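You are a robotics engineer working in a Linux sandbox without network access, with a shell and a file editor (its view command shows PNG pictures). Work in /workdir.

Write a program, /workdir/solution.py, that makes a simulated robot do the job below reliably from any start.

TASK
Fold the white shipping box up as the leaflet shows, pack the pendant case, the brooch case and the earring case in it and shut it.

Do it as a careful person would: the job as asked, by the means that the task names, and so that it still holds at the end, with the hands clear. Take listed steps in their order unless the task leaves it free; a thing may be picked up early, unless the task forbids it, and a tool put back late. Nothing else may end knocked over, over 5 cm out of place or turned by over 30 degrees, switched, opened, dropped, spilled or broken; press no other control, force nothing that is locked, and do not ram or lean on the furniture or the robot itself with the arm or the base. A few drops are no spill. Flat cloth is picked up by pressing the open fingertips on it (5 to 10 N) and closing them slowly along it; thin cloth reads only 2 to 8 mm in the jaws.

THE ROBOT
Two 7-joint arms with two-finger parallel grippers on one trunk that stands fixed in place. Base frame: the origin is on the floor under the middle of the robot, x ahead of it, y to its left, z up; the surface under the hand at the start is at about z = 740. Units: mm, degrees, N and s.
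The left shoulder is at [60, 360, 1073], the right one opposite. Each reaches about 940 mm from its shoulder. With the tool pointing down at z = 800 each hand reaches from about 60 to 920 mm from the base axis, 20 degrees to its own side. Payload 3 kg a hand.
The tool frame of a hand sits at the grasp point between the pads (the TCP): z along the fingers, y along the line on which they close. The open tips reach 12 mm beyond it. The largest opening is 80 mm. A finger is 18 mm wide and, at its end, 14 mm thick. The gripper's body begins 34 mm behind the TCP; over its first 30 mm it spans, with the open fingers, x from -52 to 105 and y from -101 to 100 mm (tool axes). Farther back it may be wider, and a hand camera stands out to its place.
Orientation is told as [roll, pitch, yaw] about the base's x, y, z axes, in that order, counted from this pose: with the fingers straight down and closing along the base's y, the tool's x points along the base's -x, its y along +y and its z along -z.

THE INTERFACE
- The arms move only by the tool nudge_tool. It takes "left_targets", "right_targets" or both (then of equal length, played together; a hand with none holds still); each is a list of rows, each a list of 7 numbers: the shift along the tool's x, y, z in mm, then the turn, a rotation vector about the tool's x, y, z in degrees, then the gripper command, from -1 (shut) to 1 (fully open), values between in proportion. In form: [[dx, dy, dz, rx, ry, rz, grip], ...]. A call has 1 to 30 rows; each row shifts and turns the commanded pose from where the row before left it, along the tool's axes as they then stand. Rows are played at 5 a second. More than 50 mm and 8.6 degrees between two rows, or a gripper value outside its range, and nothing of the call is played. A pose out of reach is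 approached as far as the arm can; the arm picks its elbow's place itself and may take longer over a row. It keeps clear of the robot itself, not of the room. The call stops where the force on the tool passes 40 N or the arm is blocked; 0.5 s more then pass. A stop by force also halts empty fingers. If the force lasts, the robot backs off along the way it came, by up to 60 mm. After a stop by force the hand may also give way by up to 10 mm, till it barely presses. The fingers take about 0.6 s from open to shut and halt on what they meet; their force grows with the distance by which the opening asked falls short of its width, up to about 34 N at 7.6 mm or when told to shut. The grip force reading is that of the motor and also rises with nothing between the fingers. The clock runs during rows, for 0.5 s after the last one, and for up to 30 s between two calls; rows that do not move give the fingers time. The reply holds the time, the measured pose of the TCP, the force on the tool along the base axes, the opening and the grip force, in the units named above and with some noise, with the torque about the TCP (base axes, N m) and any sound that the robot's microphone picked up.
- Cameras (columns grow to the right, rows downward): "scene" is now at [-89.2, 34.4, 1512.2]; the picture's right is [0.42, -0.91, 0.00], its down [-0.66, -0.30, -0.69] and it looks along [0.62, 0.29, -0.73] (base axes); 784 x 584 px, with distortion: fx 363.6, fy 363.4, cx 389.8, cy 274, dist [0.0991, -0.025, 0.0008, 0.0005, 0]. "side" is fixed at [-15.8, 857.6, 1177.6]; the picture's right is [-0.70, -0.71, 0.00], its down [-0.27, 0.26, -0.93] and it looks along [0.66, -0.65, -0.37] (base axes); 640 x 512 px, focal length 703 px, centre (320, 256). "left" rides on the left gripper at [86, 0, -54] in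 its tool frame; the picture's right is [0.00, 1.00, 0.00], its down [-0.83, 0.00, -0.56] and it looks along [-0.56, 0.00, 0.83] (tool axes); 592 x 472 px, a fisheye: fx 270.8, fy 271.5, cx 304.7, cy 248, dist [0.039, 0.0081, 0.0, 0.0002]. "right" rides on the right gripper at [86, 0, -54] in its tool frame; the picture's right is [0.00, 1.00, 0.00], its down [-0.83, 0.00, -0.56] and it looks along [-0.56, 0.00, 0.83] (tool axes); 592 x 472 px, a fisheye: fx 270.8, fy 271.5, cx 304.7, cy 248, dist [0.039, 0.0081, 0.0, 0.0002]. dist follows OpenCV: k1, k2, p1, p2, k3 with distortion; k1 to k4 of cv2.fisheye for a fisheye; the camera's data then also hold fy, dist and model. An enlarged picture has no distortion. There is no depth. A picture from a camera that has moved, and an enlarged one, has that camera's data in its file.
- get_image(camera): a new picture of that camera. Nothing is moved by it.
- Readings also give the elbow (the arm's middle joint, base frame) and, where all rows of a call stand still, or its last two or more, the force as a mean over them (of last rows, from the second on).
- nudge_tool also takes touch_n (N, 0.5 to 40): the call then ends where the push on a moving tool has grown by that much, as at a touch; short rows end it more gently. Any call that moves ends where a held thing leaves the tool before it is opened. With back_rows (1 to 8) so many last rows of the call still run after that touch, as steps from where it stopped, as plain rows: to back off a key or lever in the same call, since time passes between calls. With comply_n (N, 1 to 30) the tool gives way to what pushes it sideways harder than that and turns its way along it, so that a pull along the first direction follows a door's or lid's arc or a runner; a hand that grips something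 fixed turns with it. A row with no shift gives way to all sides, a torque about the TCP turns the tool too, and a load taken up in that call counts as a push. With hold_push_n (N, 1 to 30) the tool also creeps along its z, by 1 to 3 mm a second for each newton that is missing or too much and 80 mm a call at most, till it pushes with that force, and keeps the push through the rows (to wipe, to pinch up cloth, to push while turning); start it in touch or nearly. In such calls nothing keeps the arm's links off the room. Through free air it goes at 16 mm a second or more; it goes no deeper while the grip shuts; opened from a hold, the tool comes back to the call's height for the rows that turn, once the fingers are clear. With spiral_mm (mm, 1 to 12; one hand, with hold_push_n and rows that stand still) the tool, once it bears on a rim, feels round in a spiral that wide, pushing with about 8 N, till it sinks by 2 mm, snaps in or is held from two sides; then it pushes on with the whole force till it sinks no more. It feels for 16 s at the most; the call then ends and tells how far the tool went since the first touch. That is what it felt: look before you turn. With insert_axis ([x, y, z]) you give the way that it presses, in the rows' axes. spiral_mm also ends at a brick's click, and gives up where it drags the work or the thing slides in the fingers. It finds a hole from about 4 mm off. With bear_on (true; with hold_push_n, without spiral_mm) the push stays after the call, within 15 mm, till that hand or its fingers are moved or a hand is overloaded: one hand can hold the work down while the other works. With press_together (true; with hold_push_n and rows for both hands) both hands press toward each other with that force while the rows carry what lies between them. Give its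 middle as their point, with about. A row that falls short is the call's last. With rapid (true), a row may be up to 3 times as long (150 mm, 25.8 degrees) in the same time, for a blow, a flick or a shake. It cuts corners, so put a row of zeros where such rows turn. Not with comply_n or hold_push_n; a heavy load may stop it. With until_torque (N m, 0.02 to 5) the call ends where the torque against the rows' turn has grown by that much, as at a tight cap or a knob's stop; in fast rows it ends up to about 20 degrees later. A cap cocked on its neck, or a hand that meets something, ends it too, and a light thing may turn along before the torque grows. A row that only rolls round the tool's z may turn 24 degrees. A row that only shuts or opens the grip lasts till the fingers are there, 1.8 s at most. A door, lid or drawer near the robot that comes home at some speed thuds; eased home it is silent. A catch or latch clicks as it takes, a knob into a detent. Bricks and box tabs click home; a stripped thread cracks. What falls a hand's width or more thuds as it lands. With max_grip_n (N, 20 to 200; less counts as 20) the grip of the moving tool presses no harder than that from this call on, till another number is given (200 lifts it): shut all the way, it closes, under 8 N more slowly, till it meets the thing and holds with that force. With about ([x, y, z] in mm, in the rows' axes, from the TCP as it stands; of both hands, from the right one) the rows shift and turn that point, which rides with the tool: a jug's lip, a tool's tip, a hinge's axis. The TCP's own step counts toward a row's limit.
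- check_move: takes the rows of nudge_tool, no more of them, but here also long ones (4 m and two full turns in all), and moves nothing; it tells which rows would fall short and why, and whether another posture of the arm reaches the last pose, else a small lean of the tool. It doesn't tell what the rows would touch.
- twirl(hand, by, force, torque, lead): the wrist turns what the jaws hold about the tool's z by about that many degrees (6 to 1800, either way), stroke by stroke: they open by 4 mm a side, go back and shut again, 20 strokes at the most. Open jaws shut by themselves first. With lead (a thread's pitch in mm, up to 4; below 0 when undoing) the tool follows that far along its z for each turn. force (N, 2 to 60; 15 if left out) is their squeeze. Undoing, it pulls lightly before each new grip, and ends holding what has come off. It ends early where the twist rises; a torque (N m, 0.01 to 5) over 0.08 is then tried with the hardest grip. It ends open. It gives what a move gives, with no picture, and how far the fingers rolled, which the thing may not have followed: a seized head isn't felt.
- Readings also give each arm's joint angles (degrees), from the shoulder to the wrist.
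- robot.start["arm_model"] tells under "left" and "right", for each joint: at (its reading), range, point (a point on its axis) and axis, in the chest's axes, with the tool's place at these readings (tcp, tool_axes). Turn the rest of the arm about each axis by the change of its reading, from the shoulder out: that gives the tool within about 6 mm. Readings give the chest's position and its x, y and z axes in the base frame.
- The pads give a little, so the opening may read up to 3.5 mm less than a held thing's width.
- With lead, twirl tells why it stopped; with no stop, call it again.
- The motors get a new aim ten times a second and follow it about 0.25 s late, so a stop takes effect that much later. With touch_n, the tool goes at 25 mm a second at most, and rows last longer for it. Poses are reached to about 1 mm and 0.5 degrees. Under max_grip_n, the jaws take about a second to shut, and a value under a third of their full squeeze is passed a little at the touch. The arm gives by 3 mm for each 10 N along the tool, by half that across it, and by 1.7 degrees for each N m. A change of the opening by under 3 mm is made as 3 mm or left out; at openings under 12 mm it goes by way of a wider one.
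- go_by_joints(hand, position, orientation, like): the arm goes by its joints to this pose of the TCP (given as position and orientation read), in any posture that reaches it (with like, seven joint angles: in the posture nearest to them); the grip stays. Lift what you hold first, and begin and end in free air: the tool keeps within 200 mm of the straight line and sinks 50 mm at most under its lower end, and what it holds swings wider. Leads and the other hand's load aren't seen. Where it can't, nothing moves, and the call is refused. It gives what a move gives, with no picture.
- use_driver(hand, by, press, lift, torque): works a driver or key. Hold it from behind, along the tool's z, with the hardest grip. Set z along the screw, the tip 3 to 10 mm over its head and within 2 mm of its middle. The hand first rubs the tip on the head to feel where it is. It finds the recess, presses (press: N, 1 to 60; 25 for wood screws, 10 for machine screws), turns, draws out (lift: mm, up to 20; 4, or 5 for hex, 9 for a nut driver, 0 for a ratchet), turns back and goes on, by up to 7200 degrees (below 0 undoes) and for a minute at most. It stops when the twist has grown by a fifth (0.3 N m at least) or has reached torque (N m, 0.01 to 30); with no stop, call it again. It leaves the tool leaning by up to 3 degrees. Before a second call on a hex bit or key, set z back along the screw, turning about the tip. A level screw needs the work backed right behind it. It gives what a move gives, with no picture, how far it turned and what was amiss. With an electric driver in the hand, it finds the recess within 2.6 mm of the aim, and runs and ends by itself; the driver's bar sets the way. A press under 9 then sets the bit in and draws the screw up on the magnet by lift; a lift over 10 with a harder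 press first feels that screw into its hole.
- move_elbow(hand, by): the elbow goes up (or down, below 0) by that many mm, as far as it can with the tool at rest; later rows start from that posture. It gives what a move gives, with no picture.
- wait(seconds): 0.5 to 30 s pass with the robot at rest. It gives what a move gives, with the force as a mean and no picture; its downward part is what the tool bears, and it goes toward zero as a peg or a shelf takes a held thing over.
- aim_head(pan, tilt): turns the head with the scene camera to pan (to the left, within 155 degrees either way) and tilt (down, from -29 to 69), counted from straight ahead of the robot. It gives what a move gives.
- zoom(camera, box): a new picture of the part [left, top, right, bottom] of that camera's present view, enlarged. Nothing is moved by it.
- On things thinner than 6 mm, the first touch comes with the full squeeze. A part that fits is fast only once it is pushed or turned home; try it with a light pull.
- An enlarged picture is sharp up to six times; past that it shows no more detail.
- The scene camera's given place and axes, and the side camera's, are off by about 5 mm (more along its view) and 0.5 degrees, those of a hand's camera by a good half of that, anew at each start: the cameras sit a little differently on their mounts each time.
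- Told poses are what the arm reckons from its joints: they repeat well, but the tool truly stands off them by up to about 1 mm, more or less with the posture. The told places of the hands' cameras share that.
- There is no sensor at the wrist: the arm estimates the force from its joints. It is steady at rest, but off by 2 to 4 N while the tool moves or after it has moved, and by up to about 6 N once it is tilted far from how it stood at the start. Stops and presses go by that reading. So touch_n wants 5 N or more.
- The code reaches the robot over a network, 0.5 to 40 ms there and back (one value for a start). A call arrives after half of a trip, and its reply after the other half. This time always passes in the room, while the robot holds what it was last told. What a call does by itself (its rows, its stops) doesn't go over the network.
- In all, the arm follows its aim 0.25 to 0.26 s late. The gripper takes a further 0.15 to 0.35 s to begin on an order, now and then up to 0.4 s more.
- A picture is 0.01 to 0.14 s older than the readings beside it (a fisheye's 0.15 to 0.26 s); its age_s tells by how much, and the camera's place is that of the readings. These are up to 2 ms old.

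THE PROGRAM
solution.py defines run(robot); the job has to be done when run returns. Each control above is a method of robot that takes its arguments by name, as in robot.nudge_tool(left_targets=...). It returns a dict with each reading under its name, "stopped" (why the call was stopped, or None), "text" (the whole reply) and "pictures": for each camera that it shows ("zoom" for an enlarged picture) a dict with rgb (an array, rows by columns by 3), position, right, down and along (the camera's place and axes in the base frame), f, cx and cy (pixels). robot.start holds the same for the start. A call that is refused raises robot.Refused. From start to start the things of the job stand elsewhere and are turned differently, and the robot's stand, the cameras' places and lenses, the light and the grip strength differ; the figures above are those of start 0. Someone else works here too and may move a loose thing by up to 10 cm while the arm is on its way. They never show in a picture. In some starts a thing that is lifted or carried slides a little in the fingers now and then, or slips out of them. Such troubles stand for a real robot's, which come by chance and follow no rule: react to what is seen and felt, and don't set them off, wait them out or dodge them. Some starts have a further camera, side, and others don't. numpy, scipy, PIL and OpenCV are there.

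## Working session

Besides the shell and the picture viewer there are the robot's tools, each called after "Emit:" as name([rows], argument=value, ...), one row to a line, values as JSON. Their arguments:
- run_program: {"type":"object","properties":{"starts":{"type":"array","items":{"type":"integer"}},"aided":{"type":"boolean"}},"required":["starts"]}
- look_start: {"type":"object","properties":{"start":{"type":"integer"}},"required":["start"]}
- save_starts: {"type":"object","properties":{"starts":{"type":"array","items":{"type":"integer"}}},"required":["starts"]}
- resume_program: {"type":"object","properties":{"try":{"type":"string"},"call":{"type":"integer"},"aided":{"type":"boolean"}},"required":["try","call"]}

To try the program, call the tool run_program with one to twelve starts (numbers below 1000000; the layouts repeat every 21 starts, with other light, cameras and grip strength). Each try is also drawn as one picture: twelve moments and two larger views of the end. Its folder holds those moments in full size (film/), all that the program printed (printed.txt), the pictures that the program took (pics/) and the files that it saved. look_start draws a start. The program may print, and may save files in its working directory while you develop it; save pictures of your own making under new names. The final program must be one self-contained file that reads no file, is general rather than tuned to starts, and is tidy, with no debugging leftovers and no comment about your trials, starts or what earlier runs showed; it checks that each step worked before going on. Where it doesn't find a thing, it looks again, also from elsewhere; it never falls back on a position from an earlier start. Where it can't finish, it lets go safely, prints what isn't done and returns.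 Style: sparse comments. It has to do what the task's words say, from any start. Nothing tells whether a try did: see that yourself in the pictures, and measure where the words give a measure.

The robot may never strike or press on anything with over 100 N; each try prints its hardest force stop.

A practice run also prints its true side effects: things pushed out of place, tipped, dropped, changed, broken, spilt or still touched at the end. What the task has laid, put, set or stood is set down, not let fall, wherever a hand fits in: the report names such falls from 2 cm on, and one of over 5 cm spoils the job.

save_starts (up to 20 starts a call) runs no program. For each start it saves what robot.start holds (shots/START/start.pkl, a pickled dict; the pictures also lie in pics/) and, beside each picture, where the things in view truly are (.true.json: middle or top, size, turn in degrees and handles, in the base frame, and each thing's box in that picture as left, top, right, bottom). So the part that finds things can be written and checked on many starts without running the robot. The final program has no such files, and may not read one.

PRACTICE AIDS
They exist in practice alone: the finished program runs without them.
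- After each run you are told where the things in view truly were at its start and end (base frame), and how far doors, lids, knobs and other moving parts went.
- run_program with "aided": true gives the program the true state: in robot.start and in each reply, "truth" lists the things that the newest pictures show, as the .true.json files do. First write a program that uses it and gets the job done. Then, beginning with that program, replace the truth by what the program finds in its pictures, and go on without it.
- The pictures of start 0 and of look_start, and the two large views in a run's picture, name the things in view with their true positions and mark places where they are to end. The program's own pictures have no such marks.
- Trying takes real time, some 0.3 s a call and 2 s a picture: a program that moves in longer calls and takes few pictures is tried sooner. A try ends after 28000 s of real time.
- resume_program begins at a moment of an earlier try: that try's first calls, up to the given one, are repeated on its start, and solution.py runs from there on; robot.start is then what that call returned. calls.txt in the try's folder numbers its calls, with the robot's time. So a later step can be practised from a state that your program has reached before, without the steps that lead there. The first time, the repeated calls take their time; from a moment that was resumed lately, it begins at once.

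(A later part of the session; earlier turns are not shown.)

Emit:
run_program(starts=[61,65,68,73], aided=true)

```text
start 61: the program ran to its end; ended at 145 s after 93 calls; force stops 0; side effects: none; picture: runs/098_start61/film.png
truly, at the start (base frame, mm): white shipping box middle [670.0, 120.0, 741.0], turned -180.0 degrees; pendant case middle [677.0, 381.0, 756.0], turned 92.0 degrees; white shipping box inside top [670.0, 118.0, 743.0], turned -180.0 degrees; brooch case middle [593.0, 370.0, 756.0], turned 97.0 degrees; earring case middle [510.0, 360.0, 756.0], turned 102.0 degrees; white shipping box back wall middle [670.0, 24.0, 741.0], turned to -0.0 degrees (shut 90.0, open 0.0); white shipping box lid middle [670.0, -67.0, 741.0], turned to 0.0 degrees (shut 90.0, open 0.0); order board middle [593.0, 370.0, 743.0], turned 97.0 degrees; white shipping box left lid wing middle [780.0, -70.0, 741.0], turned to 0.0 degrees (shut 90.0, open 0.0); white shipping box left back ear middle [790.0, 24.0, 741.0], turned to 0.0 degrees (shut 90.0, open 0.0); white shipping box right lid wing middle [560.0, -70.0, 741.0], turned to 0.0 degrees (shut 90.0, open 0.0); white shipping box right back ear middle [550.0, 24.0, 741.0], turned to 0.0 degrees (shut 90.0, open 0.0); white shipping box lid flap middle [670.0, -153.0, 741.0], turned to 0.0 degrees (shut 90.0, open 0.0); box leaflet middle [930.0, 60.0, 873.0], turned -90.0 degrees; white shipping box left side middle [791.0, 120.0, 741.0], turned to 0.0 degrees (shut 90.0, open 0.0); white shipping box right side middle [549.0, 120.0, 741.0], turned to 0.0 degrees (shut 90.0, open 0.0)
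truly, at the end (base frame, mm): white shipping box middle [505.0, 49.0, 742.0], turned -178.0 degrees; pendant case middle [677.0, 381.0, 756.0], turned 92.0 degrees; white shipping box inside top [505.0, 47.0, 743.0], turned -178.0 degrees; brooch case middle [593.0, 370.0, 756.0], turned 97.0 degrees; earring case middle [510.0, 360.0, 756.0], turned 102.0 degrees; white shipping box inner wall middle [500.0, 199.0, 742.0], turned to 0.0 degrees (shut 90.0, open 0.0); white shipping box lid flap middle [514.0, -223.0, 742.0], turned to 0.0 degrees (shut 90.0, open 0.0); white shipping box lid middle [511.0, -137.0, 742.0], turned to 0.0 degrees (shut 90.0, open 0.0); white shipping box wall top middle [501.0, 172.0, 742.0], turned to 0.1 degrees (shut 90.0, open 0.0); white shipping box front wall middle [501.0, 144.0, 742.0], turned to 0.0 degrees (shut 90.0, open 0.0); white shipping box right front ear middle [388.0, 142.0, 759.0], turned to 0.0 degrees (shut 90.0, open 0.0); white shipping box right lid wing middle [401.0, -144.0, 742.0], turned to 0.0 degrees (shut 90.0, open 0.0); white shipping box left front ear middle [614.0, 150.0, 760.0], turned to 0.0 degrees (shut 90.0, open 0.0); white shipping box left lid wing middle [621.0, -137.0, 742.0], turned to 0.0 degrees (shut 90.0, open 0.0); white shipping box back wall middle [508.0, -47.0, 741.0], turned to -0.0 degrees (shut 90.0, open 0.0); white shipping box right back ear middle [395.0, -50.0, 759.0], turned to 0.0 degrees (shut 90.0, open 0.0)
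truly, parts that move: white shipping box back wall turns from 90 (shut) to 0 (open) degrees: -0 at the start, -0 to -0 on the way, -0 at the end; white shipping box lid turns from 90 (shut) to 0 (open) degrees: 0 at the start, 0 to 0 on the way, 0 at the end; white shipping box left lid wing turns from 90 (shut) to 0 (open) degrees: 0 at the start, 0 to 0 on the way, 0 at the end; white shipping box left back ear turns from 90 (shut) to 0 (open) degrees: 0 at the start, 0 to 0 on the way, 0 at the end; white shipping box right lid wing turns from 90 (shut) to 0 (open) degrees: 0 at the start, 0 to 0 on the way, 0 at the end; white shipping box right back ear turns from 90 (shut) to 0 (open) degrees: 0 at the start, 0 to 0 on the way, 0 at the end; white shipping box lid flap turns from 90 (shut) to 0 (open) degrees: 0 at the start, 0 to 0 on the way, 0 at the end; white shipping box left side turns from 90 (shut) to 0 (open) degrees: 0 at the start, 0 to 86.9 on the way, 48.8 at the end

start 65: the program ran to its end; ended at 142 s after 94 calls; force stops 0; side effects: none; picture: runs/098_start65/film.png
truly, at the start (base frame, mm): white shipping box middle [620.0, 120.0, 741.0], turned -180.0 degrees; pendant case middle [561.0, 415.0, 756.0], turned -69.0 degrees; white shipping box inside top [620.0, 118.0, 743.0], turned -180.0 degrees; brooch case middle [637.0, 452.0, 756.0], turned -64.0 degrees; earring case middle [712.0, 489.0, 756.0], turned -59.0 degrees; white shipping box back wall middle [620.0, 24.0, 741.0], turned to -0.0 degrees (shut 90.0, open 0.0); white shipping box lid middle [620.0, -67.0, 741.0], turned to 0.0 degrees (shut 90.0, open 0.0); order board middle [637.0, 452.0, 743.0], turned -64.0 degrees; white shipping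 box right back ear middle [500.0, 24.0, 741.0], turned to 0.0 degrees (shut 90.0, open 0.0); white shipping box right lid wing middle [510.0, -70.0, 741.0], turned to 0.0 degrees (shut 90.0, open 0.0); white shipping box left back ear middle [740.0, 24.0, 741.0], turned to 0.0 degrees (shut 90.0, open 0.0); white shipping box left lid wing middle [730.0, -70.0, 741.0], turned to 0.0 degrees (shut 90.0, open 0.0); box leaflet middle [880.0, 60.0, 873.0], turned -90.0 degrees; white shipping box lid flap middle [620.0, -153.0, 741.0], turned to 0.0 degrees (shut 90.0, open 0.0); white shipping box right side middle [499.0, 120.0, 741.0], turned to 0.0 degrees (shut 90.0, open 0.0); white shipping box left side middle [741.0, 120.0, 741.0], turned to 0.0 degrees (shut 90.0, open 0.0)
truly, at the end (base frame, mm): white shipping box middle [503.0, 45.0, 742.0], turned -179.0 degrees; pendant case middle [561.0, 415.0, 756.0], turned -69.0 degrees; white shipping box inside top [503.0, 43.0, 743.0], turned -179.0 degrees; brooch case middle [637.0, 452.0, 756.0], turned -64.0 degrees; earring case middle [712.0, 489.0, 756.0], turned -59.0 degrees; white shipping box inner wall middle [501.0, 195.0, 742.0], turned to 0.0 degrees (shut 90.0, open 0.0); white shipping box wall top middle [502.0, 168.0, 742.0], turned to 0.1 degrees (shut 90.0, open 0.0); white shipping box lid middle [505.0, -141.0, 741.0], turned to 0.0 degrees (shut 90.0, open 0.0); white shipping box lid flap middle [506.0, -227.0, 741.0], turned to 0.0 degrees (shut 90.0, open 0.0); white shipping box front wall middle [502.0, 141.0, 742.0], turned to 0.0 degrees (shut 90.0, open 0.0); white shipping box right front ear middle [389.0, 141.0, 759.0], turned to 0.0 degrees (shut 90.0, open 0.0); white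 shipping box left front ear middle [614.0, 144.0, 759.0], turned to 0.0 degrees (shut 90.0, open 0.0); white shipping box right lid wing middle [395.0, -145.0, 742.0], turned to 0.0 degrees (shut 90.0, open 0.0); white shipping box left lid wing middle [615.0, -143.0, 742.0], turned to 0.0 degrees (shut 90.0, open 0.0); white shipping box back wall middle [504.0, -51.0, 742.0], turned to -0.0 degrees (shut 90.0, open 0.0); white shipping box right back ear middle [391.0, -51.0, 759.0], turned to 0.0 degrees (shut 90.0, open 0.0)
truly, parts that move: white shipping box back wall turns from 90 (shut) to 0 (open) degrees: -0 at the start, -0 to -0 on the way, -0 at the end; white shipping box lid turns from 90 (shut) to 0 (open) degrees: 0 at the start, 0 to 0 on the way, 0 at the end; white shipping box right back ear turns from 90 (shut) to 0 (open) degrees: 0 at the start, 0 to 0 on the way, 0 at the end; white shipping box right lid wing turns from 90 (shut) to 0 (open) degrees: 0 at the start, 0 to 0 on the way, 0 at the end; white shipping box left back ear turns from 90 (shut) to 0 (open) degrees: 0 at the start, 0 to 0 on the way, 0 at the end; white shipping box left lid wing turns from 90 (shut) to 0 (open) degrees: 0 at the start, 0 to 0 on the way, 0 at the end; white shipping box lid flap turns from 90 (shut) to 0 (open) degrees: 0 at the start, 0 to 0 on the way, 0 at the end; white shipping box right side turns from 90 (shut) to 0 (open) degrees: 0 at the start, 0 to 84.1 on the way, 47.1 at the end

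start 68: the program ran to its end; ended at 142 s after 92 calls; force stops 0; side effects: none; picture: runs/098_start68/film.png
truly, at the start (base frame, mm): white shipping box middle [670.0, 120.0, 741.0], turned -180.0 degrees; pendant case middle [596.0, 363.0, 756.0], turned -15.0 degrees; white shipping box inside top [670.0, 118.0, 743.0], turned -180.0 degrees; brooch case middle [610.0, 447.0, 756.0], turned -10.0 degrees; earring case middle [624.0, 529.0, 756.0], turned -5.0 degrees; white shipping box right back ear middle [550.0, 24.0, 741.0], turned to 0.0 degrees (shut 90.0, open 0.0); white shipping box right side middle [549.0, 120.0, 741.0], turned to 0.0 degrees (shut 90.0, open 0.0); white shipping box right lid wing middle [560.0, -70.0, 741.0], turned to 0.0 degrees (shut 90.0, open 0.0); white shipping box right front ear middle [549.0, 217.0, 741.0], turned to -0.0 degrees (shut 90.0, open 0.0); white shipping box back wall middle [670.0, 24.0, 741.0], turned to -0.0 degrees (shut 90.0, open 0.0); white shipping box lid middle [670.0, -67.0, 741.0], turned to 0.0 degrees (shut 90.0, open 0.0); order board middle [610.0, 447.0, 743.0], turned -10.0 degrees; white shipping box front wall middle [670.0, 215.0, 741.0], turned to -0.0 degrees (shut 90.0, open 0.0); white shipping box wall top middle [670.0, 243.0, 741.0], turned to -0.0 degrees (shut 90.0, open 0.0); white shipping box lid flap middle [670.0, -153.0, 741.0], turned to 0.0 degrees (shut 90.0, open 0.0); white shipping box inner wall middle [670.0, 270.0, 741.0], turned to 0.0 degrees (shut 90.0, open 0.0)
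truly, at the end (base frame, mm): white shipping box middle [507.0, 44.0, 741.0], turned -179.0 degrees; pendant case middle [596.0, 363.0, 756.0], turned -15.0 degrees; white shipping box inside top [507.0, 42.0, 743.0], turned -179.0 degrees; brooch case middle [610.0, 447.0, 756.0], turned -10.0 degrees; earring case middle [624.0, 529.0, 756.0], turned -5.0 degrees; white shipping box inner wall middle [505.0, 194.0, 742.0], turned to 0.0 degrees (shut 90.0, open 0.0); white shipping box lid middle [509.0, -143.0, 742.0], turned to 0.0 degrees (shut 90.0, open 0.0); white shipping box lid flap middle [510.0, -229.0, 742.0], turned to 0.0 degrees (shut 90.0, open 0.0); white shipping box wall top middle [505.0, 167.0, 742.0], turned to 0.0 degrees (shut 90.0, open 0.0); white shipping box front wall middle [506.0, 139.0, 742.0], turned to 0.0 degrees (shut 90.0, open 0.0); white shipping box right front ear middle [393.0, 140.0, 759.0], turned to 0.0 degrees (shut 90.0, open 0.0); white shipping box right lid wing middle [399.0, -147.0, 742.0], turned to 0.0 degrees (shut 90.0, open 0.0); white shipping box left front ear middle [618.0, 143.0, 760.0], turned to 0.0 degrees (shut 90.0, open 0.0); white shipping box left lid wing middle [620.0, -144.0, 742.0], turned to 0.0 degrees (shut 90.0, open 0.0); white shipping box back wall middle [508.0, -52.0, 741.0], turned to 0.0 degrees (shut 90.0, open 0.0); white shipping box right back ear middle [395.0, -53.0, 759.0], turned to 0.0 degrees (shut 90.0, open 0.0)
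truly, parts that move: white shipping box right back ear turns from 90 (shut) to 0 (open) degrees: 0 at the start, 0 to 0 on the way, 0 at the end; white shipping box right side turns from 90 (shut) to 0 (open) degrees: 0 at the start, 0 to 82 on the way, 45.8 at the end; white shipping box right lid wing turns from 90 (shut) to 0 (open) degrees: 0 at the start, 0 to 0 on the way, 0 at the end; white shipping box right front ear turns from 90 (shut) to 0 (open) degrees: -0 at the start, -0 to -0 on the way, 0 at the end; white shipping box back wall turns from 90 (shut) to 0 (open) degrees: -0 at the start, -0 to -0 on the way, 0 at the end; white shipping box lid turns from 90 (shut) to 0 (open) degrees: 0 at the start, 0 to 0 on the way, 0 at the end; white shipping box front wall turns from 90 (shut) to 0 (open) degrees: -0 at the start, -0 to -0 on the way, 0 at the end; white shipping box wall top turns from 90 (shut) to 0 (open) degrees: -0 at the start, -0 to -0 on the way, 0 at the end

start 73: the program ran to its end; ended at 139 s after 92 calls; force stops 0; side effects: none; picture: runs/098_start73/film.png
truly, at the start (base frame, mm): white shipping box middle [620.0, 120.0, 741.0], turned -180.0 degrees; pendant case middle [500.0, 424.0, 756.0], turned -95.0 degrees; white shipping box inside top [620.0, 118.0, 743.0], turned -180.0 degrees; brooch case middle [585.0, 423.0, 756.0], turned -90.0 degrees; earring case middle [668.0, 422.0, 756.0], turned -85.0 degrees; white shipping box back wall middle [620.0, 24.0, 741.0], turned to -0.0 degrees (shut 90.0, open 0.0); white shipping box lid middle [620.0, -67.0, 741.0], turned to 0.0 degrees (shut 90.0, open 0.0); white shipping box right back ear middle [500.0, 24.0, 741.0], turned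 to 0.0 degrees (shut 90.0, open 0.0); white shipping box right lid wing middle [510.0, -70.0, 741.0], turned to 0.0 degrees (shut 90.0, open 0.0); white shipping box left back ear middle [740.0, 24.0, 741.0], turned to 0.0 degrees (shut 90.0, open 0.0); white shipping box left lid wing middle [730.0, -70.0, 741.0], turned to 0.0 degrees (shut 90.0, open 0.0); white shipping box lid flap middle [620.0, -153.0, 741.0], turned to 0.0 degrees (shut 90.0, open 0.0); white shipping box right side middle [499.0, 120.0, 741.0], turned to 0.0 degrees (shut 90.0, open 0.0); white shipping box left side middle [741.0, 120.0, 741.0], turned to 0.0 degrees (shut 90.0, open 0.0); box leaflet middle [880.0, 60.0, 873.0], turned -90.0 degrees; white shipping box front wall middle [620.0, 215.0, 741.0], turned to -0.0 degrees (shut 90.0, open 0.0)
truly, at the end (base frame, mm): white shipping box middle [499.0, 42.0, 742.0], turned -179.0 degrees; pendant case middle [500.0, 424.0, 756.0], turned -95.0 degrees; white shipping box inside top [499.0, 40.0, 743.0], turned -179.0 degrees; brooch case middle [585.0, 423.0, 756.0], turned -90.0 degrees; earring case middle [668.0, 422.0, 756.0], turned -85.0 degrees; white shipping box inner wall middle [496.0, 192.0, 742.0], turned to 0.0 degrees (shut 90.0, open 0.0); white shipping box lid flap middle [506.0, -231.0, 741.0], turned to 0.0 degrees (shut 90.0, open 0.0); white shipping box lid middle [504.0, -145.0, 742.0], turned to -0.0 degrees (shut 90.0, open 0.0); white shipping box wall top middle [496.0, 165.0, 742.0], turned to 0.0 degrees (shut 90.0, open 0.0); white shipping box front wall middle [497.0, 137.0, 742.0], turned to 0.0 degrees (shut 90.0, open 0.0); white shipping box right front ear middle [384.0, 136.0, 759.0],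 turned to 0.0 degrees (shut 90.0, open 0.0); white shipping box right lid wing middle [394.0, -150.0, 742.0], turned to 0.0 degrees (shut 90.0, open 0.0); white shipping box left front ear middle [610.0, 142.0, 759.0], turned to 0.0 degrees (shut 90.0, open 0.0); white shipping box left lid wing middle [614.0, -145.0, 742.0], turned to 0.1 degrees (shut 90.0, open 0.0); white shipping box back wall middle [502.0, -54.0, 742.0], turned to -0.0 degrees (shut 90.0, open 0.0); white shipping box right back ear middle [389.0, -56.0, 759.0], turned to 0.0 degrees (shut 90.0, open 0.0)
truly, parts that move: white shipping box back wall turns from 90 (shut) to 0 (open) degrees: -0 at the start, -0 to -0 on the way, -0 at the end; white shipping box lid turns from 90 (shut) to 0 (open) degrees: 0 at the start, 0 to 0 on the way, -0 at the end; white shipping box right back ear turns from 90 (shut) to 0 (open) degrees: 0 at the start, 0 to 0 on the way, 0 at the end; white shipping box right lid wing turns from 90 (shut) to 0 (open) degrees: 0 at the start, 0 to 0 on the way, 0 at the end; white shipping box left back ear turns from 90 (shut) to 0 (open) degrees: 0 at the start, 0 to 0 on the way, 0 at the end; white shipping box left lid wing turns from 90 (shut) to 0 (open) degrees: 0 at the start, 0 to 0.1 on the way, 0.1 at the end; white shipping box lid flap turns from 90 (shut) to 0 (open) degrees: 0 at the start, 0 to 0 on the way, 0 at the end; white shipping box right side turns from 90 (shut) to 0 (open) degrees: 0 at the start, 0 to 82.8 on the way, 46.4 at the end
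```

```bash
cd /workdir; awk '$2>70' runs/098_start65/log.txt | cut -c1-125 | head -48; for r in 089_start61 091_start65 091_start68 091_start73; do echo $r; awk '$2>70 && $2<175 {printf "%s%s ", $2, ($4=="nudge_tool"?"":substr($4,1,1))}' runs/$r/calls.txt; echo; done
```

```text
50 71.1 start_flap:8 l[13.9 25.3 17.5]F[-4 0 26]w79.9g0 R[-164.1 -25 19 ]F[-1 0 3]w0.0g19 
51 75.2 bend:18 l[14 25.3 17.5]F[-4 0 26]w79.9g0 R[-114 -24.9 51.7]F[-6 -1 2]w0.0g19 
52 80.7 wait:wait l[14 25.3 17.5]F[-3 0 26]w79.9g0 r[-113.9 -24.9 51.7]F[-6 -1 2]w0.0g19 
53 82.5 bend:6 l[14.1 25.3 17.5]F[-4 0 26]w79.9g0 R[-164.2 -25.1 55.2]F[0 -0 0]w0.0g19 
54 83.4 rise:2 l[14.1 25.3 17.5]F[-3 0 25]w79.9g0 R[-164.2 -25.5 110.5]F[-1 -1 0]w0.0g18 
55 84.3 rise:2 L[12.2 25.4 60.8]F[-1 -0 -1]w79.9g0 r[-163.4 -24.9 110.1]F[-1 -0 0]w0.0g19 
56 85.3 wait:wait l[12.2 25.5 60.6]F[-2 -0 -1]w79.9g0 r[-163.6 -24.9 110.2]F[-1 -0 1]w0.0g18 
59 86.3 rise:1 l[11.1 24.6 60.5]F[-1 0 -2]w79.9g0 R[-165.5 -23.9 130.2]F[-0 -0 0]w0.0g19 
60 88.0 over:6 l[10.9 24.6 60.7]F[-2 -1 -1]w79.9g0 R[61 -150 129.9]F[-1 1 1]w0.0g18 
61 89.2 rise:3 L[11 24.9 130 ]F[-1 -0 -1]w79.9g0 r[60.5 -150 129.6]F[-1 1 1]w0.0g18 
62 89.9 over:1 L[-11.5 24.9 130.2]F[-0 -1 -0]w79.9g0 r[60.7 -150.2 129.6]F[-1 1 1]w0.0g19 
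63 90.9 wait:wait l[-11.5 24.7 130.1]F[-0 -1 -0]w79.9g0 r[60.6 -150.1 129.6]F[-1 1 2]w0.0g18 
66 92.5 bear_down:5 L[-12.4 24.8 23.3]F[-1 -1 1]w79.9g0 r[61.1 -150.1 129.7]F[-0 0 2]w0.0g18 
67 94.6 bear_down:8 L[-12.3 25.2 17.4]F[-8 2 29]w79.8g0 r[60.6 -150.3 130 ]F[-0 0 2]w0.0g19 
68 95.6 wait:wait l[-12.2 25.2 17.4]F[-8 2 30]w79.8g0 r[60.6 -150.3 130 ]F[-0 0 2]w0.0g18 
71 97.1 over:4 l[-12.2 25.5 17.4]F[-9 2 30]w79.8g0 R[166 -26.1 129.4]F[-1 -1 2]w0.0g18 
72 98.9 start_flap:5 l[-12.2 25.5 17.4]F[-8 2 30]w79.8g0 R[164.2 -24.7 19.2]F[-2 0 1]w0.0g19 
73 100.4 start_flap:5 l[-12.1 25.5 17.4]F[-8 2 30]w79.8g0 R[164 -25.5 12.2]F[-2 0 2]w0.0g19 
74 102.3 start_flap:7 l[-12.1 25.4 17.4]F[-8 2 29]w79.8g0 R[157.8 -25.1 12.5]F[-0 1 2]w0.0g18 
75 103.4 start_flap:3 l[-12.1 25.4 17.4]F[-8 2 30]w79.8g0 R[157.5 -25.3 12.3]F[3 1 2]w0.0g18 
76 104.6 start_flap:3 l[-12.1 25.4 17.4]F[-8 2 30]w79.8g0 R[157.2 -25.3 13.4]F[8 2 2]w0.0g18 
77 108.9 start_flap:19 l[-12.1 25.3 17.4]F[-8 2 30]w79.8g0 R[142.4 -26 47 ]F[6 0 2]w0.0g18 
78 111.4 wait:wait l[-12.1 25.3 17.4]F[-8 2 30]w79.8g0 r[142.3 -26 47.1]F[6 -0 2]w0.0g19 
79 113.5 start_flap:8 l[-12.1 25.3 17.4]F[-8 2 30]w79.8g0 R[164.2 -24.9 18.7]F[-2 -1 1]w0.0g18 
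80 117.6 bend:18 l[-12 25.2 17.4]F[-8 2 30]w79.8g0 R[114.1 -25.2 50.5]F[3 -2 0]w0.0g18 
81 123.1 wait:wait l[-11.9 25.2 17.4]F[-7 2 29]w79.8g0 r[114 -25.2 50.6]F[3 -2 1]w0.0g18 
82 125.0 bend:6 l[-11.9 25.2 17.4]F[-8 2 30]w79.8g0 R[163.9 -25.1 54.5]F[-2 -1 0]w0.0g19 
83 126.7 rise:2 l[-11.9 25.2 17.4]F[-7 2 29]w79.8g0 R[164.1 -25 110 ]F[-2 -0 2]w0.0g18 
84 127.6 rise:2 L[-12.4 25.3 59.3]F[-1 0 -1]w79.9g0 r[165.1 -24.9 108.6]F[-1 -1 2]w0.0g18 
85 128.6 wait:wait l[-12 25.2 59.8]F[-2 -0 -1]w79.9g0 r[164.9 -24.8 108.8]F[-2 -1 2]w0.0g19 
88 131.1 back_off:8 L[-12.4 51.7 89.5]F[-1 -1 -1]w79.9g0 r[164.2 -25.9 108.8]F[-2 -1 2]w0.0g19 
89 132.1 rise:2 L[-12.5 51.5 130.3]F[-2 -1 -1]w79.9g0 r[164.3 -25.8 108.8]F[-1 -1 2]w0.0g18 
90 134.2 back_off:8 l[-12.6 51.4 130.1]F[-2 -0 -1]w79.9g0 R[163.7 -26.2 148.9]F[-1 -1 -0]w0.0g19 
91 135.5 rise:4 l[-12.6 51.4 130 ]F[-2 -1 -1]w79.9g0 R[163.8 -25.7 238.9]F[-2 0 1]w0.0g18 
92 137.3 over:6 l[-12.9 51.1 130.1]F[-1 1 1]w79.9g0 R[77.4 -127.6 239.4]F[-2 0 1]w0.0g19 
93 139.2 over:6 l[-12.9 51.2 130.1]F[-3 -0 0]w79.9g0 R[-9.9 -229.9 239.9]F[-1 1 2]w0.0g19 
94 142.3 over:13 L[-9.9 170.4 239.4]F[-0 -1 0]w79.9g0 r[-9.6 -229.5 239.7]F[-1 1 1]w0.0g19 
089_start61
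70.9 72.1 73.3 74.7 76.0 77.7 79.5 82.6 83.6w 83.6g 83.7g 85.8 87.5 90.6 91.7w 91.7g 91.7g 93.3 95.4 96.5w 96.5g 96.5g 97.9 99.5 101.0 102.9 104.0 105.2 109.5 112.0w 114.1 118.3 123.8w 125.5 126.4 127.4 128.4w 128.4g 128.4g 129.4 131.9 133.0 133.7 134.8w 134.8g 134.8g 136.4 138.6 139.6w 139.6g 139.6g 141.8 144.4 145.9 148.1 149.4 153.7 156.2w 158.4 162.5 168.0w 169.7 170.7 171.6 172.6w 172.6g 172.7g 173.8 174.9 
091_start65
71.2 72.6 75.1 76.9 80.0 81.0w 81.0g 81.0g 83.2 84.9 88.0 89.0w 89.0g 89.0g 90.6 92.7 93.7w 93.7g 93.8g 95.9 98.2 99.7 101.6 102.7 103.8 108.1 110.6w 112.8 116.9 122.4w 124.1 125.0 125.9 126.9w 126.9g 126.9g 128.0 130.0 131.1 131.8 132.8w 132.8g 132.9g 134.5 136.6 137.6w 137.6g 137.6g 139.0 140.8 142.3 144.3 145.4 146.5 150.8 153.3w 155.6 159.7 165.2w 166.9 167.8 168.7 169.7w 169.7g 169.7g 170.7 172.0 173.1 
091_start68
70.9 72.2 73.2 74.7 77.6 78.7 79.8 81.1 82.4 84.1 85.8 88.9 89.9w 89.9g 89.9g 92.2 93.9 97.0 98.0w 98.0g 98.0g 99.5 101.7 102.7w 102.7g 102.7g 104.1 105.6 107.1 109.0 110.1 111.2 115.5 118.0w 120.1 124.2 129.7w 131.4 132.3 133.2 134.2w 134.2g 134.2g 135.2 137.7 138.8 139.5 140.5w 140.5g 140.5g 142.1 144.2 145.2w 145.2g 145.2g 146.6 149.3 150.8 152.9 154.2 158.5 161.0w 162.9 167.0 172.5w 174.2 
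091_start73
71.2 72.9 76.0 77.0w 77.0g 77.1g 79.3 81.0 84.1 85.1w 85.1g 85.2g 86.7 88.8 89.8w 89.8g 89.9g 92.0 93.5 95.8 97.9 99.2 100.5 104.8 107.3w 109.4 113.5 119.0w 120.7 121.6 122.5 123.5w 123.5g 123.5g 124.5 127.0 128.1 128.9 129.9w 129.9g 129.9g 131.5 133.6 134.6w 134.6g 134.6g 136.8 138.7 140.2 142.9 144.0 145.1 149.4 151.9w 154.0 158.1 163.6w 165.3 166.4 167.3 168.3w 168.3g 168.3g 169.2 170.3 171.4 173.3 174.3w 174.3g 174.3g 
```

```bash
cd /workdir; awk '$2>44 && $2<72' runs/098_start65/log.txt | cut -c1-125; for r in 089_start61 091_start65 091_start68 091_start73; do echo $r; awk '$2>44 && $2<84 {printf "%s%s ", $2, ($4=="nudge_tool"?"":substr($4,1,1))}' runs/$r/calls.txt; echo; done; grep -l 'limit' runs/0[78]*/log.txt | while read f; do echo $f; grep -B1 limit $f | cut -c1-175; done
```

```text
33 47.1 over:25 L[12.4 24.9 130.8]F[-1 -0 0]w79.9g0 r[-60.3 -150 129.5]F[-2 1 2]w0.0g19 
34 48.2 wait:wait l[12.5 25.1 130.7]F[-1 -0 0]w79.9g0 r[-60.2 -149.9 129.4]F[-2 1 2]w0.0g19 
37 49.8 bear_down:5 L[12 24.6 22.8]F[-1 -1 0]w79.9g0 r[-60.5 -150.5 129.5]F[-2 1 1]w0.0g19 
38 51.9 bear_down:8 L[12.2 24.8 17.4]F[-9 1 28]w79.9g0 r[-61 -150.5 129.7]F[-2 1 1]w0.0g19 
39 53.0 wait:wait l[12.2 24.8 17.4]F[-9 1 28]w79.9g0 r[-61 -150.5 129.7]F[-2 1 1]w0.0g19 
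42 54.4 over:4 l[12.6 25.3 17.4]F[-8 -0 28]w79.9g0 R[-166.5 -24.4 130.2]F[-1 -2 1]w0.0g18 
43 55.9 start_flap:5 l[12.6 25.3 17.4]F[-8 0 28]w79.9g0 R[-164.5 -24.8 18.8]F[-0 -0 1]w0.0g19 
44 57.4 start_flap:5 l[12.6 25.3 17.4]F[-8 1 28]w79.9g0 R[-164.6 -24.7 12.5]F[-1 -0 1]w0.0g18 
45 59.5 start_flap:8 l[12.7 25.3 17.4]F[-8 1 28]w79.9g0 R[-158.3 -24.4 13.1]F[-2 -0 0]w0.0g19 
46 60.9 start_flap:4 l[12.7 25.3 17.4]F[-8 1 28]w79.9g0 R[-157.5 -24.9 12 ]F[-5 -1 2]w0.0g19 
47 62.2 start_flap:4 l[13 25.3 17.4]F[-7 1 28]w79.9g0 R[-157 -25 12]F[-8 -0 2]w0.0g18 
48 66.5 start_flap:19 l[13.8 25.3 17.5]F[-4 0 26]w79.9g0 R[-141.6 -25.3 46.1]F[-9 -3 2]w0.0g18 
49 69.0 wait:wait l[13.9 25.3 17.5]F[-4 0 26]w79.9g0 r[-141.4 -25.3 46.2]F[-9 -2 2]w0.0g18 
50 71.1 start_flap:8 l[13.9 25.3 17.5]F[-4 0 26]w79.9g0 R[-164.1 -25 19 ]F[-1 0 3]w0.0g19 
089_start61
48.3 49.4w 49.4g 49.4g 51.0 53.1 54.2w 54.2g 54.2g 56.4 58.7 60.2 62.3 63.6 65.0 67.5 68.8 70.9 72.1 73.3 74.7 76.0 77.7 79.5 82.6 83.6w 83.6g 83.7g 
091_start65
46.6 47.6w 47.6g 47.6g 49.2 51.4 52.4w 52.4g 52.4g 54.6 56.1 57.6 59.6 60.7 61.8 64.0 65.5 67.6 68.7 69.8 71.2 72.6 75.1 76.9 80.0 81.0w 81.0g 81.0g 83.2 
091_start68
45.1 46.1w 46.1g 46.1g 49.4 50.8 56.4 57.4w 57.4g 57.5g 59.0 61.1 62.1w 62.1g 62.2g 64.3 65.8 67.3 69.6 70.9 72.2 73.2 74.7 77.6 78.7 79.8 81.1 82.4 
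091_start73
45.0w 45.0g 45.0g 46.6 48.7 49.7w 49.7g 49.8g 51.3 52.8 54.3 56.4 57.7 59.0 61.1 62.6 64.7 65.8 66.9 68.2 69.5 71.2 72.9 76.0 77.0w 77.0g 77.1g 79.3 81.0 
runs/070_start19/log.txt
50 533.8 swing_back:11 l[0.1 73.9 65.5]F[-7 1 28]w79.8g0 R[-0.4 -280.8 44.5]F[-1 -1 0]w0.0g14 
51 536.2 swing_back:29 l[1 75 64.7]F[-2 2 -2]w79.8g0 R[0.7 -221.4 98.8]F[-2 -1 0]w0.0g14 stopped in row 10 (left hand): the force on the tool passed its limit at 40 
runs/078_start24/log.txt
505 855.6 wait:wait l[-50 8.8 67.8]F[0 0 0]w68.0g0 r[-63.5 -354.3 239.9]F[0 -1 -0]w80.0g0 
507 856.7 over:1 L[-49.7 7.1 62.6]F[0 0 3]w68.0g0 r[-63.5 -354.3 239.9]F[-1 0 -0]w80.0g0 stopped in row 1 (left hand): the force on the tool passed its limit at 47 
--
530 882.2 wait:wait l[-48.9 8.2 64.9]F[2 -2 1]w68.0g0 r[-62.2 -355.8 239.8]F[-0 0 -1]w80.0g0 
532 883.3 over:1 L[-44 6.5 61.8]F[-2 -1 7]w68.0g1 r[-62.3 -355.9 239.8]F[0 0 -1]w80.0g0 stopped in row 1 (left hand): the force on the tool passed its limit at 48 
--
555 907.6 wait:wait l[-49.8 8.7 67.8]F[1 -1 1]w68.0g0 r[-69.7 -358.3 240.5]F[-0 0 -0]w80.0g0 
557 908.7 over:1 L[-49.9 6.4 61.4]F[-2 -1 6]w68.0g0 r[-69.7 -358.1 240.6]F[-0 0 -1]w80.0g0 stopped in row 1 (left hand): the force on the tool passed its limit at 55 
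--
580 933.7 wait:wait l[-50 7.1 66.4]F[-1 -0 -0]w68.0g0 r[-67.9 -362.2 240 ]F[0 0 -0]w80.0g0 
582 934.8 over:1 L[-46.8 6 62.3]F[-0 -1 5]w68.0g0 r[-67.9 -362.3 240 ]F[0 0 -1]w80.0g0 stopped in row 1 (left hand): the force on the tool passed its limit at 50 
--
605 957.6 wait:wait l[-50.2 8.2 67.2]F[-2 -1 2]w67.6g0 r[-72.2 -363.9 239.8]F[0 1 -1]w80.0g0 
607 958.6 over:1 L[-48.5 5.8 61.3]F[0 -0 6]w67.6g0 r[-72.2 -364.2 239.8]F[-0 0 -1]w80.0g0 stopped in row 1 (left hand): the force on the tool passed its limit at 48 
runs/078_start26/log.txt
269 468.4 lock_front:3 L[-0.1 59.3 25.5]F[3 2 2]w29.0g3 r[0.2 -98.1 17.2]F[-4 -3 26]w79.9g0 
270 469.6 grip:4 L[0.6 65.4 28.4]F[2 -0 1]w9.8g44 r[0.9 -98.7 17.6]F[1 -1 3]w79.8g0 stopped in row 2 (right hand): the force on the tool passed its limit at 47 
--
319 547.8 roll_front:30 L[1.5 61.4 65.3]F[-4 17 23]w48.1g4 r[1 -97.9 17 ]F[-2 -1 24]w80.0g1 
320 549.0 roll_front:15 L[2.6 61.9 65.2]F[1 2 1]w47.0g1 r[1.9 -98.8 17.3]F[3 0 2]w79.9g0 stopped in row 4 (left hand): the force on the tool passed its limit at 44 
--
368 623.8 roll_front:30 L[0.4 61.6 65.1]F[-10 16 24]w48.4g4 r[0.6 -98.2 17 ]F[-4 -2 27]w80.0g0 
369 625.0 roll_front:15 L[1.2 62.5 64.7]F[0 1 2]w47.5g1 r[1.9 -98.7 17.6]F[1 -2 6]w79.8g0 stopped in row 4 (left hand): the force on the tool passed its limit at 45 
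--
417 699.9 roll_front:30 L[0.3 61.2 65.3]F[-7 18 24]w47.8g5 r[0.7 -96.7 17.2]F[-5 -3 26]w79.9g0 
418 701.1 roll_front:15 L[1.7 61.8 65.2]F[-1 2 3]w50.6g1 r[1.8 -97.3 17.6]F[3 -2 5]w79.9g0 stopped in row 4 (left hand): the force on the tool passed its limit at 44 
--
465 768.0 roll_front:4 L[0 171.7 90.5]F[0 -1 -2]w60.2g0 r[0.6 -97.9 17.1]F[-4 -2 24]w79.9g0 
466 774.8 roll_front:30 L[1.9 63.2 65 ]F[1 1 0]w47.3g0 r[1.4 -98.4 17.4]F[3 0 2]w80.0g0 stopped in row 30 (left hand): the force on the tool passed its limit at 40 
--
514 847.9 roll_front:30 L[0.9 60.4 65.4]F[-8 17 24]w48.2g4 r[0.1 -97.1 16.8]F[-4 -3 25]w79.9g0 
515 849.2 roll_front:15 L[2.1 61.9 65.8]F[-2 4 6]w47.4g1 r[1 -97.4 17.4]F[0 -3 6]w79.8g0 stopped in row 4 (left hand): the force on the tool passed its limit at 46 
runs/078_start32/log.txt
263 447.5 lock_front:3 L[0.5 58.8 25.5]F[0 -1 3]w30.1g1 r[0.3 -98.2 15.8]F[-6 -2 22]w79.9g0 
264 449.0 grip:4 L[1.1 63.4 27.3]F[-2 2 3]w10.2g31 r[2.2 -100.2 16.1]F[-0 1 2]w79.8g0 stopped in row 4 (right hand): the force on the tool passed its limit at 11 
--
268 455.9 rise:3 L[0.9 58.4 109.1]F[-0 -1 -1]w33.8g0 r[2.5 -99.7 15.7]F[-5 -5 23]w79.8g0 left hand out of reach, approached as far as the arm can: row 3 (row 3: the arm would 
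269 457.3 _take_stop:4 l[1.2 58.5 108.7]F[-1 0 -1]w33.8g0 R[2.3 -99.6 16.1]F[2 -1 3]w79.8g0 stopped in row 4 (right hand): the force on the tool passed its limit at 43 
runs/078_start39/log.txt
55 68.6 start_flap:3 l[12.9 25.1 16.6]F[-5 3 24]w79.9g0 R[-156.4 -24.7 12.9]F[-7 -0 4]w0.0g22 
56 70.4 start_flap:15 l[14.2 26.5 17.2]F[-0 3 2]w79.9g0 R[-153.1 -25.5 24.7]F[-0 -1 -0]w0.0g22 stopped in row 7 (left hand): the force on the tool passed its limit at 40 
runs/080_start47/log.txt
380 637.0 start_flap:5 l[-0.2 -140.9 16.7]F[-4 -0 25]w80.0g0 R[-151.8 -205.2 12 ]F[2 -1 2]w0.0g33 
381 638.4 start_flap:6 l[0.5 -140.2 17.3]F[-1 1 7]w80.0g0 R[-147.7 -205.4 12.9]F[-1 -2 1]w10.1g0 stopped in row 5 (right hand): the force on the tool passed its limit at 40 
runs/080_start53/log.txt
54 68.9 start_flap:3 l[12.2 25.5 17 ]F[-6 4 26]w80.0g0 R[-155.8 -25.1 12.5]F[-4 0 2]w0.0g15 
55 71.2 start_flap:19 l[15.3 25.4 17.9]F[0 2 1]w80.0g0 R[-151.5 -26.1 25.2]F[-0 -1 -1]w0.0g14 stopped in row 9 (left hand): the force on the tool passed its limit at 40 
runs/083_start46/log.txt
44 853.9 wait:wait l[-51.8 30.7 70.7]F[1 0 4]w67.9g0 r[-52.3 -315.7 239.8]F[0 -3 2]w79.7g0 
46 854.8 over:1 L[-52 27.7 60.9]F[1 -0 6]w67.9g0 r[-52.4 -315.5 239.9]F[0 -2 2]w79.7g0 stopped in row 1 (left hand): the force on the tool passed its limit at 42 
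--
62 875.9 wait:wait l[-52.9 31.4 71.2]F[0 0 2]w67.0g0 r[-49.6 -315.3 240.4]F[1 -2 0]w79.7g0 
64 876.9 over:1 L[-52.4 28.4 60.6]F[-1 0 7]w67.0g1 r[-49.7 -315 240.4]F[1 -2 -0]w79.7g0 stopped in row 1 (left hand): the force on the tool passed its limit at 52 
--
83 901.0 wait:wait l[-52.7 31.7 72.2]F[1 0 4]w67.9g0 r[-45.3 -315.2 239.4]F[-0 -2 0]w79.7g0 
85 901.9 over:1 L[-51.7 27.3 60.9]F[-1 2 4]w67.9g0 r[-45.4 -315.1 239.4]F[1 -2 1]w79.7g0 stopped in row 1 (left hand): the force on the tool passed its limit at 66 
--
101 921.0 wait:wait l[-53 32.3 73.4]F[-0 -1 2]w67.9g0 r[-45.4 -315.9 240 ]F[1 -1 1]w79.7g0 
103 922.0 over:1 L[-53.4 29.3 60.4]F[0 2 5]w68.2g0 r[-45.4 -316 240 ]F[2 -1 1]w79.7g0 stopped in row 1 (left hand): the force on the tool passed its limit at 42 
--
122 944.8 wait:wait l[-52.4 30.1 69.6]F[1 -1 2]w67.9g0 r[-43.1 -315.6 240 ]F[2 -2 1]w79.7g0 
124 945.8 over:1 L[-52.7 27.7 60.5]F[-1 -1 8]w67.9g0 r[-43.2 -315.6 240.1]F[2 -2 0]w79.7g0 stopped in row 1 (left hand): the force on the tool passed its limit at 51 
runs/084_start46/log.txt
42 859.2 slide:9 L[-52.1 29.6 34.7]F[-1 1 8]w0.0g26 r[-52.7 -315.8 240.2]F[2 -2 2]w79.7g0 
43 860.5 slide:18 L[-52.3 25.1 35.1]F[2 2 4]w0.3g0 r[-52.6 -315.8 240.1]F[2 -2 2]w79.7g0 stopped in row 4 (left hand): the force on the tool passed its limit at 53 
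--
54 879.5 slide:9 L[-52 31.7 34.7]F[-2 1 9]w0.0g0 r[-52.9 -315.5 239.8]F[1 -1 0]w79.7g0 
55 880.8 slide:18 L[-51.9 26.7 35 ]F[-2 1 7]w0.0g0 r[-52.9 -315.5 239.8]F[1 -1 0]w79.7g0 stopped in row 5 (left hand): the force on the tool passed its limit at 40 
--
66 901.0 slide:9 L[-52.3 32.7 34.6]F[-1 1 10]w0.0g0 r[-52.4 -312.7 239.9]F[1 -2 1]w79.7g0 
67 903.6 slide:19 L[-52.7 16.5 34.8]F[1 0 4]w0.0g0 r[-52.3 -312.7 239.9]F[1 -2 2]w79.7g0 stopped in row 10 (left hand): the force on the tool passed its limit at 64 
--
78 923.8 slide:9 L[-53.1 36.7 34.8]F[0 4 12]w0.0g0 r[-54.2 -308.6 240.5]F[1 -2 0]w79.7g0 
79 925.7 slide:21 L[-53.4 25.2 35 ]F[2 2 4]w0.0g0 r[-54.1 -308.7 240.4]F[0 -2 0]w79.7g0 stopped in row 8 (left hand): the force on the tool passed its limit at 58 
--
90 946.0 slide:9 L[-53.5 39.5 34.7]F[-1 -0 8]w0.3g2 r[-55.7 -306.1 239.7]F[-1 -2 3]w79.7g0 
91 947.7 slide:23 L[-54.1 31.6 34.9]F[0 2 3]w0.0g0 r[-55.6 -306.1 239.7]F[-1 -1 3]w79.7g0 stopped in row 6 (left hand): the force on the tool passed its limit at 70 
```

```bash
cd /workdir; for f in runs/098*/log.txt runs/080_start4[589]/log.txt; do echo $f; grep -E -B1 'start_flap:19' $f | head -5 | grep -v '^--' | cut -c1-100; done
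```

```text
runs/098_start61/log.txt
47 64.3 start_flap:3 l[12.6 25 17.2]F[-4 1 23]w79.9g0 R[-156.6 -25.2 12.9]F[-9 -1 4]w0.0g16 
48 68.6 start_flap:19 l[14.6 25.6 17.1]F[2 0 21]w79.9g0 R[-141.1 -25.7 45.5]F[-7 -2 -1]w0.0g17 
75 107.1 start_flap:3 l[-11.6 25.5 17.1]F[-7 2 27]w79.9g0 R[157.8 -24.5 13.1]F[3 3 -0]w0.0g17 
76 111.4 start_flap:19 l[-11.6 25.3 17.1]F[-7 2 27]w79.9g0 R[141.9 -25.3 48.1]F[5 2 -1]w0.0g16 
runs/098_start65/log.txt
47 62.2 start_flap:4 l[13 25.3 17.4]F[-7 1 28]w79.9g0 R[-157 -25 12]F[-8 -0 2]w0.0g18 
48 66.5 start_flap:19 l[13.8 25.3 17.5]F[-4 0 26]w79.9g0 R[-141.6 -25.3 46.1]F[-9 -3 2]w0.0g18 
76 104.6 start_flap:3 l[-12.1 25.4 17.4]F[-8 2 30]w79.8g0 R[157.2 -25.3 13.4]F[8 2 2]w0.0g18 
77 108.9 start_flap:19 l[-12.1 25.3 17.4]F[-8 2 30]w79.8g0 R[142.4 -26 47 ]F[6 0 2]w0.0g18 
runs/098_start68/log.txt
46 62.2 start_flap:3 l[12 25.5 17.1]F[-4 2 26]w79.9g0 R[-156 -24.8 12.7]F[-5 -1 2]w0.0g26 
47 66.5 start_flap:19 l[13.8 25.7 17.2]F[-2 1 24]w79.9g0 R[-141.2 -25.1 45.9]F[-6 -0 -0]w0.0g26 
74 105.3 start_flap:3 l[-11.3 25 17.1]F[-4 1 27]w79.9g0 R[157.8 -25.5 13.4]F[7 4 -0]w0.0g26 
75 109.6 start_flap:19 l[-11.5 24.8 17.1]F[-4 1 27]w79.9g0 R[142.9 -26 47.6]F[10 1 -2]w0.0g25 
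runs/098_start73/log.txt
46 60.2 start_flap:3 l[12.9 24.8 17.1]F[-5 4 25]w79.9g0 R[-156.4 -25.1 12.6]F[-6 0 1]w0.0g30 
47 64.5 start_flap:19 l[14.2 25 17.2]F[-2 4 24]w79.9g0 R[-141.2 -25.5 46.3]F[-9 -3 3]w0.0g29 
74 103.1 start_flap:3 l[-11.5 24.2 17.2]F[-7 3 27]w79.9g0 R[157.7 -25.3 12.8]F[4 2 0]w0.0g29 
75 107.4 start_flap:19 l[-11.6 24 17.2]F[-7 3 27]w79.9g0 R[143 -25.7 47.6]F[6 -1 1]w0.0g29 
runs/080_start45/log.txt
53 69.0 start_flap:3 l[12.1 25.2 17.1]F[-6 3 27]w80.1g0 R[-157.7 -24.8 12.6]F[-5 -2 1]w0.0g16 
54 73.3 start_flap:19 l[13.4 25.3 17.2]F[-3 2 25]w80.1g0 R[-142.4 -25.3 46.2]F[-8 -3 2]w0.0g16 
82 112.5 start_flap:3 l[-11.8 24.4 17.3]F[-5 1 24]w80.1g0 R[156.7 -24.7 13.8]F[8 -0 -0]w0.0g16 
83 116.9 start_flap:19 l[-11.9 24.2 17.3]F[-4 1 24]w80.1g0 R[141.2 -25.7 48.4]F[6 -1 1]w0.0g16 
runs/080_start48/log.txt
54 71.7 start_flap:3 l[13.6 25.6 17.4]F[-3 3 24]w79.9g0 R[-156.2 -25.3 12.3]F[-7 0 1]w0.0g28 
55 76.1 start_flap:19 l[14.7 25.7 17.3]F[0 3 23]w79.9g0 R[-140.6 -25.6 46.2]F[-9 -2 1]w0.0g28 
83 116.8 start_flap:3 l[-11.8 24.9 17.1]F[-7 4 25]w79.9g0 R[157.4 -25.7 13.4]F[9 3 -2]w0.0g28 
84 121.1 start_flap:19 l[-12 24.7 17.1]F[-7 4 24]w79.9g0 R[142 -26.3 47.8]F[6 -2 -0]w0.0g28 
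runs/080_start49/log.txt
54 69.6 start_flap:3 l[12.1 24.7 16.9]F[-4 1 29]w80.0g0 R[-156.5 -24.7 12.7]F[-7 1 1]w0.0g22 
55 73.9 start_flap:19 l[13 24.8 17.1]F[-1 0 28]w80.0g0 R[-141.3 -25.3 46.4]F[-6 -1 2]w0.0g22 
82 113.3 start_flap:3 l[-11.5 25.1 17.2]F[-5 2 27]w79.8g0 R[158 -24.7 13.3]F[6 2 2]w0.0g22 
83 117.7 start_flap:19 l[-11.6 24.9 17.2]F[-6 1 27]w79.8g0 R[142.2 -25.4 48.3]F[8 3 1]w0.0g22 
```

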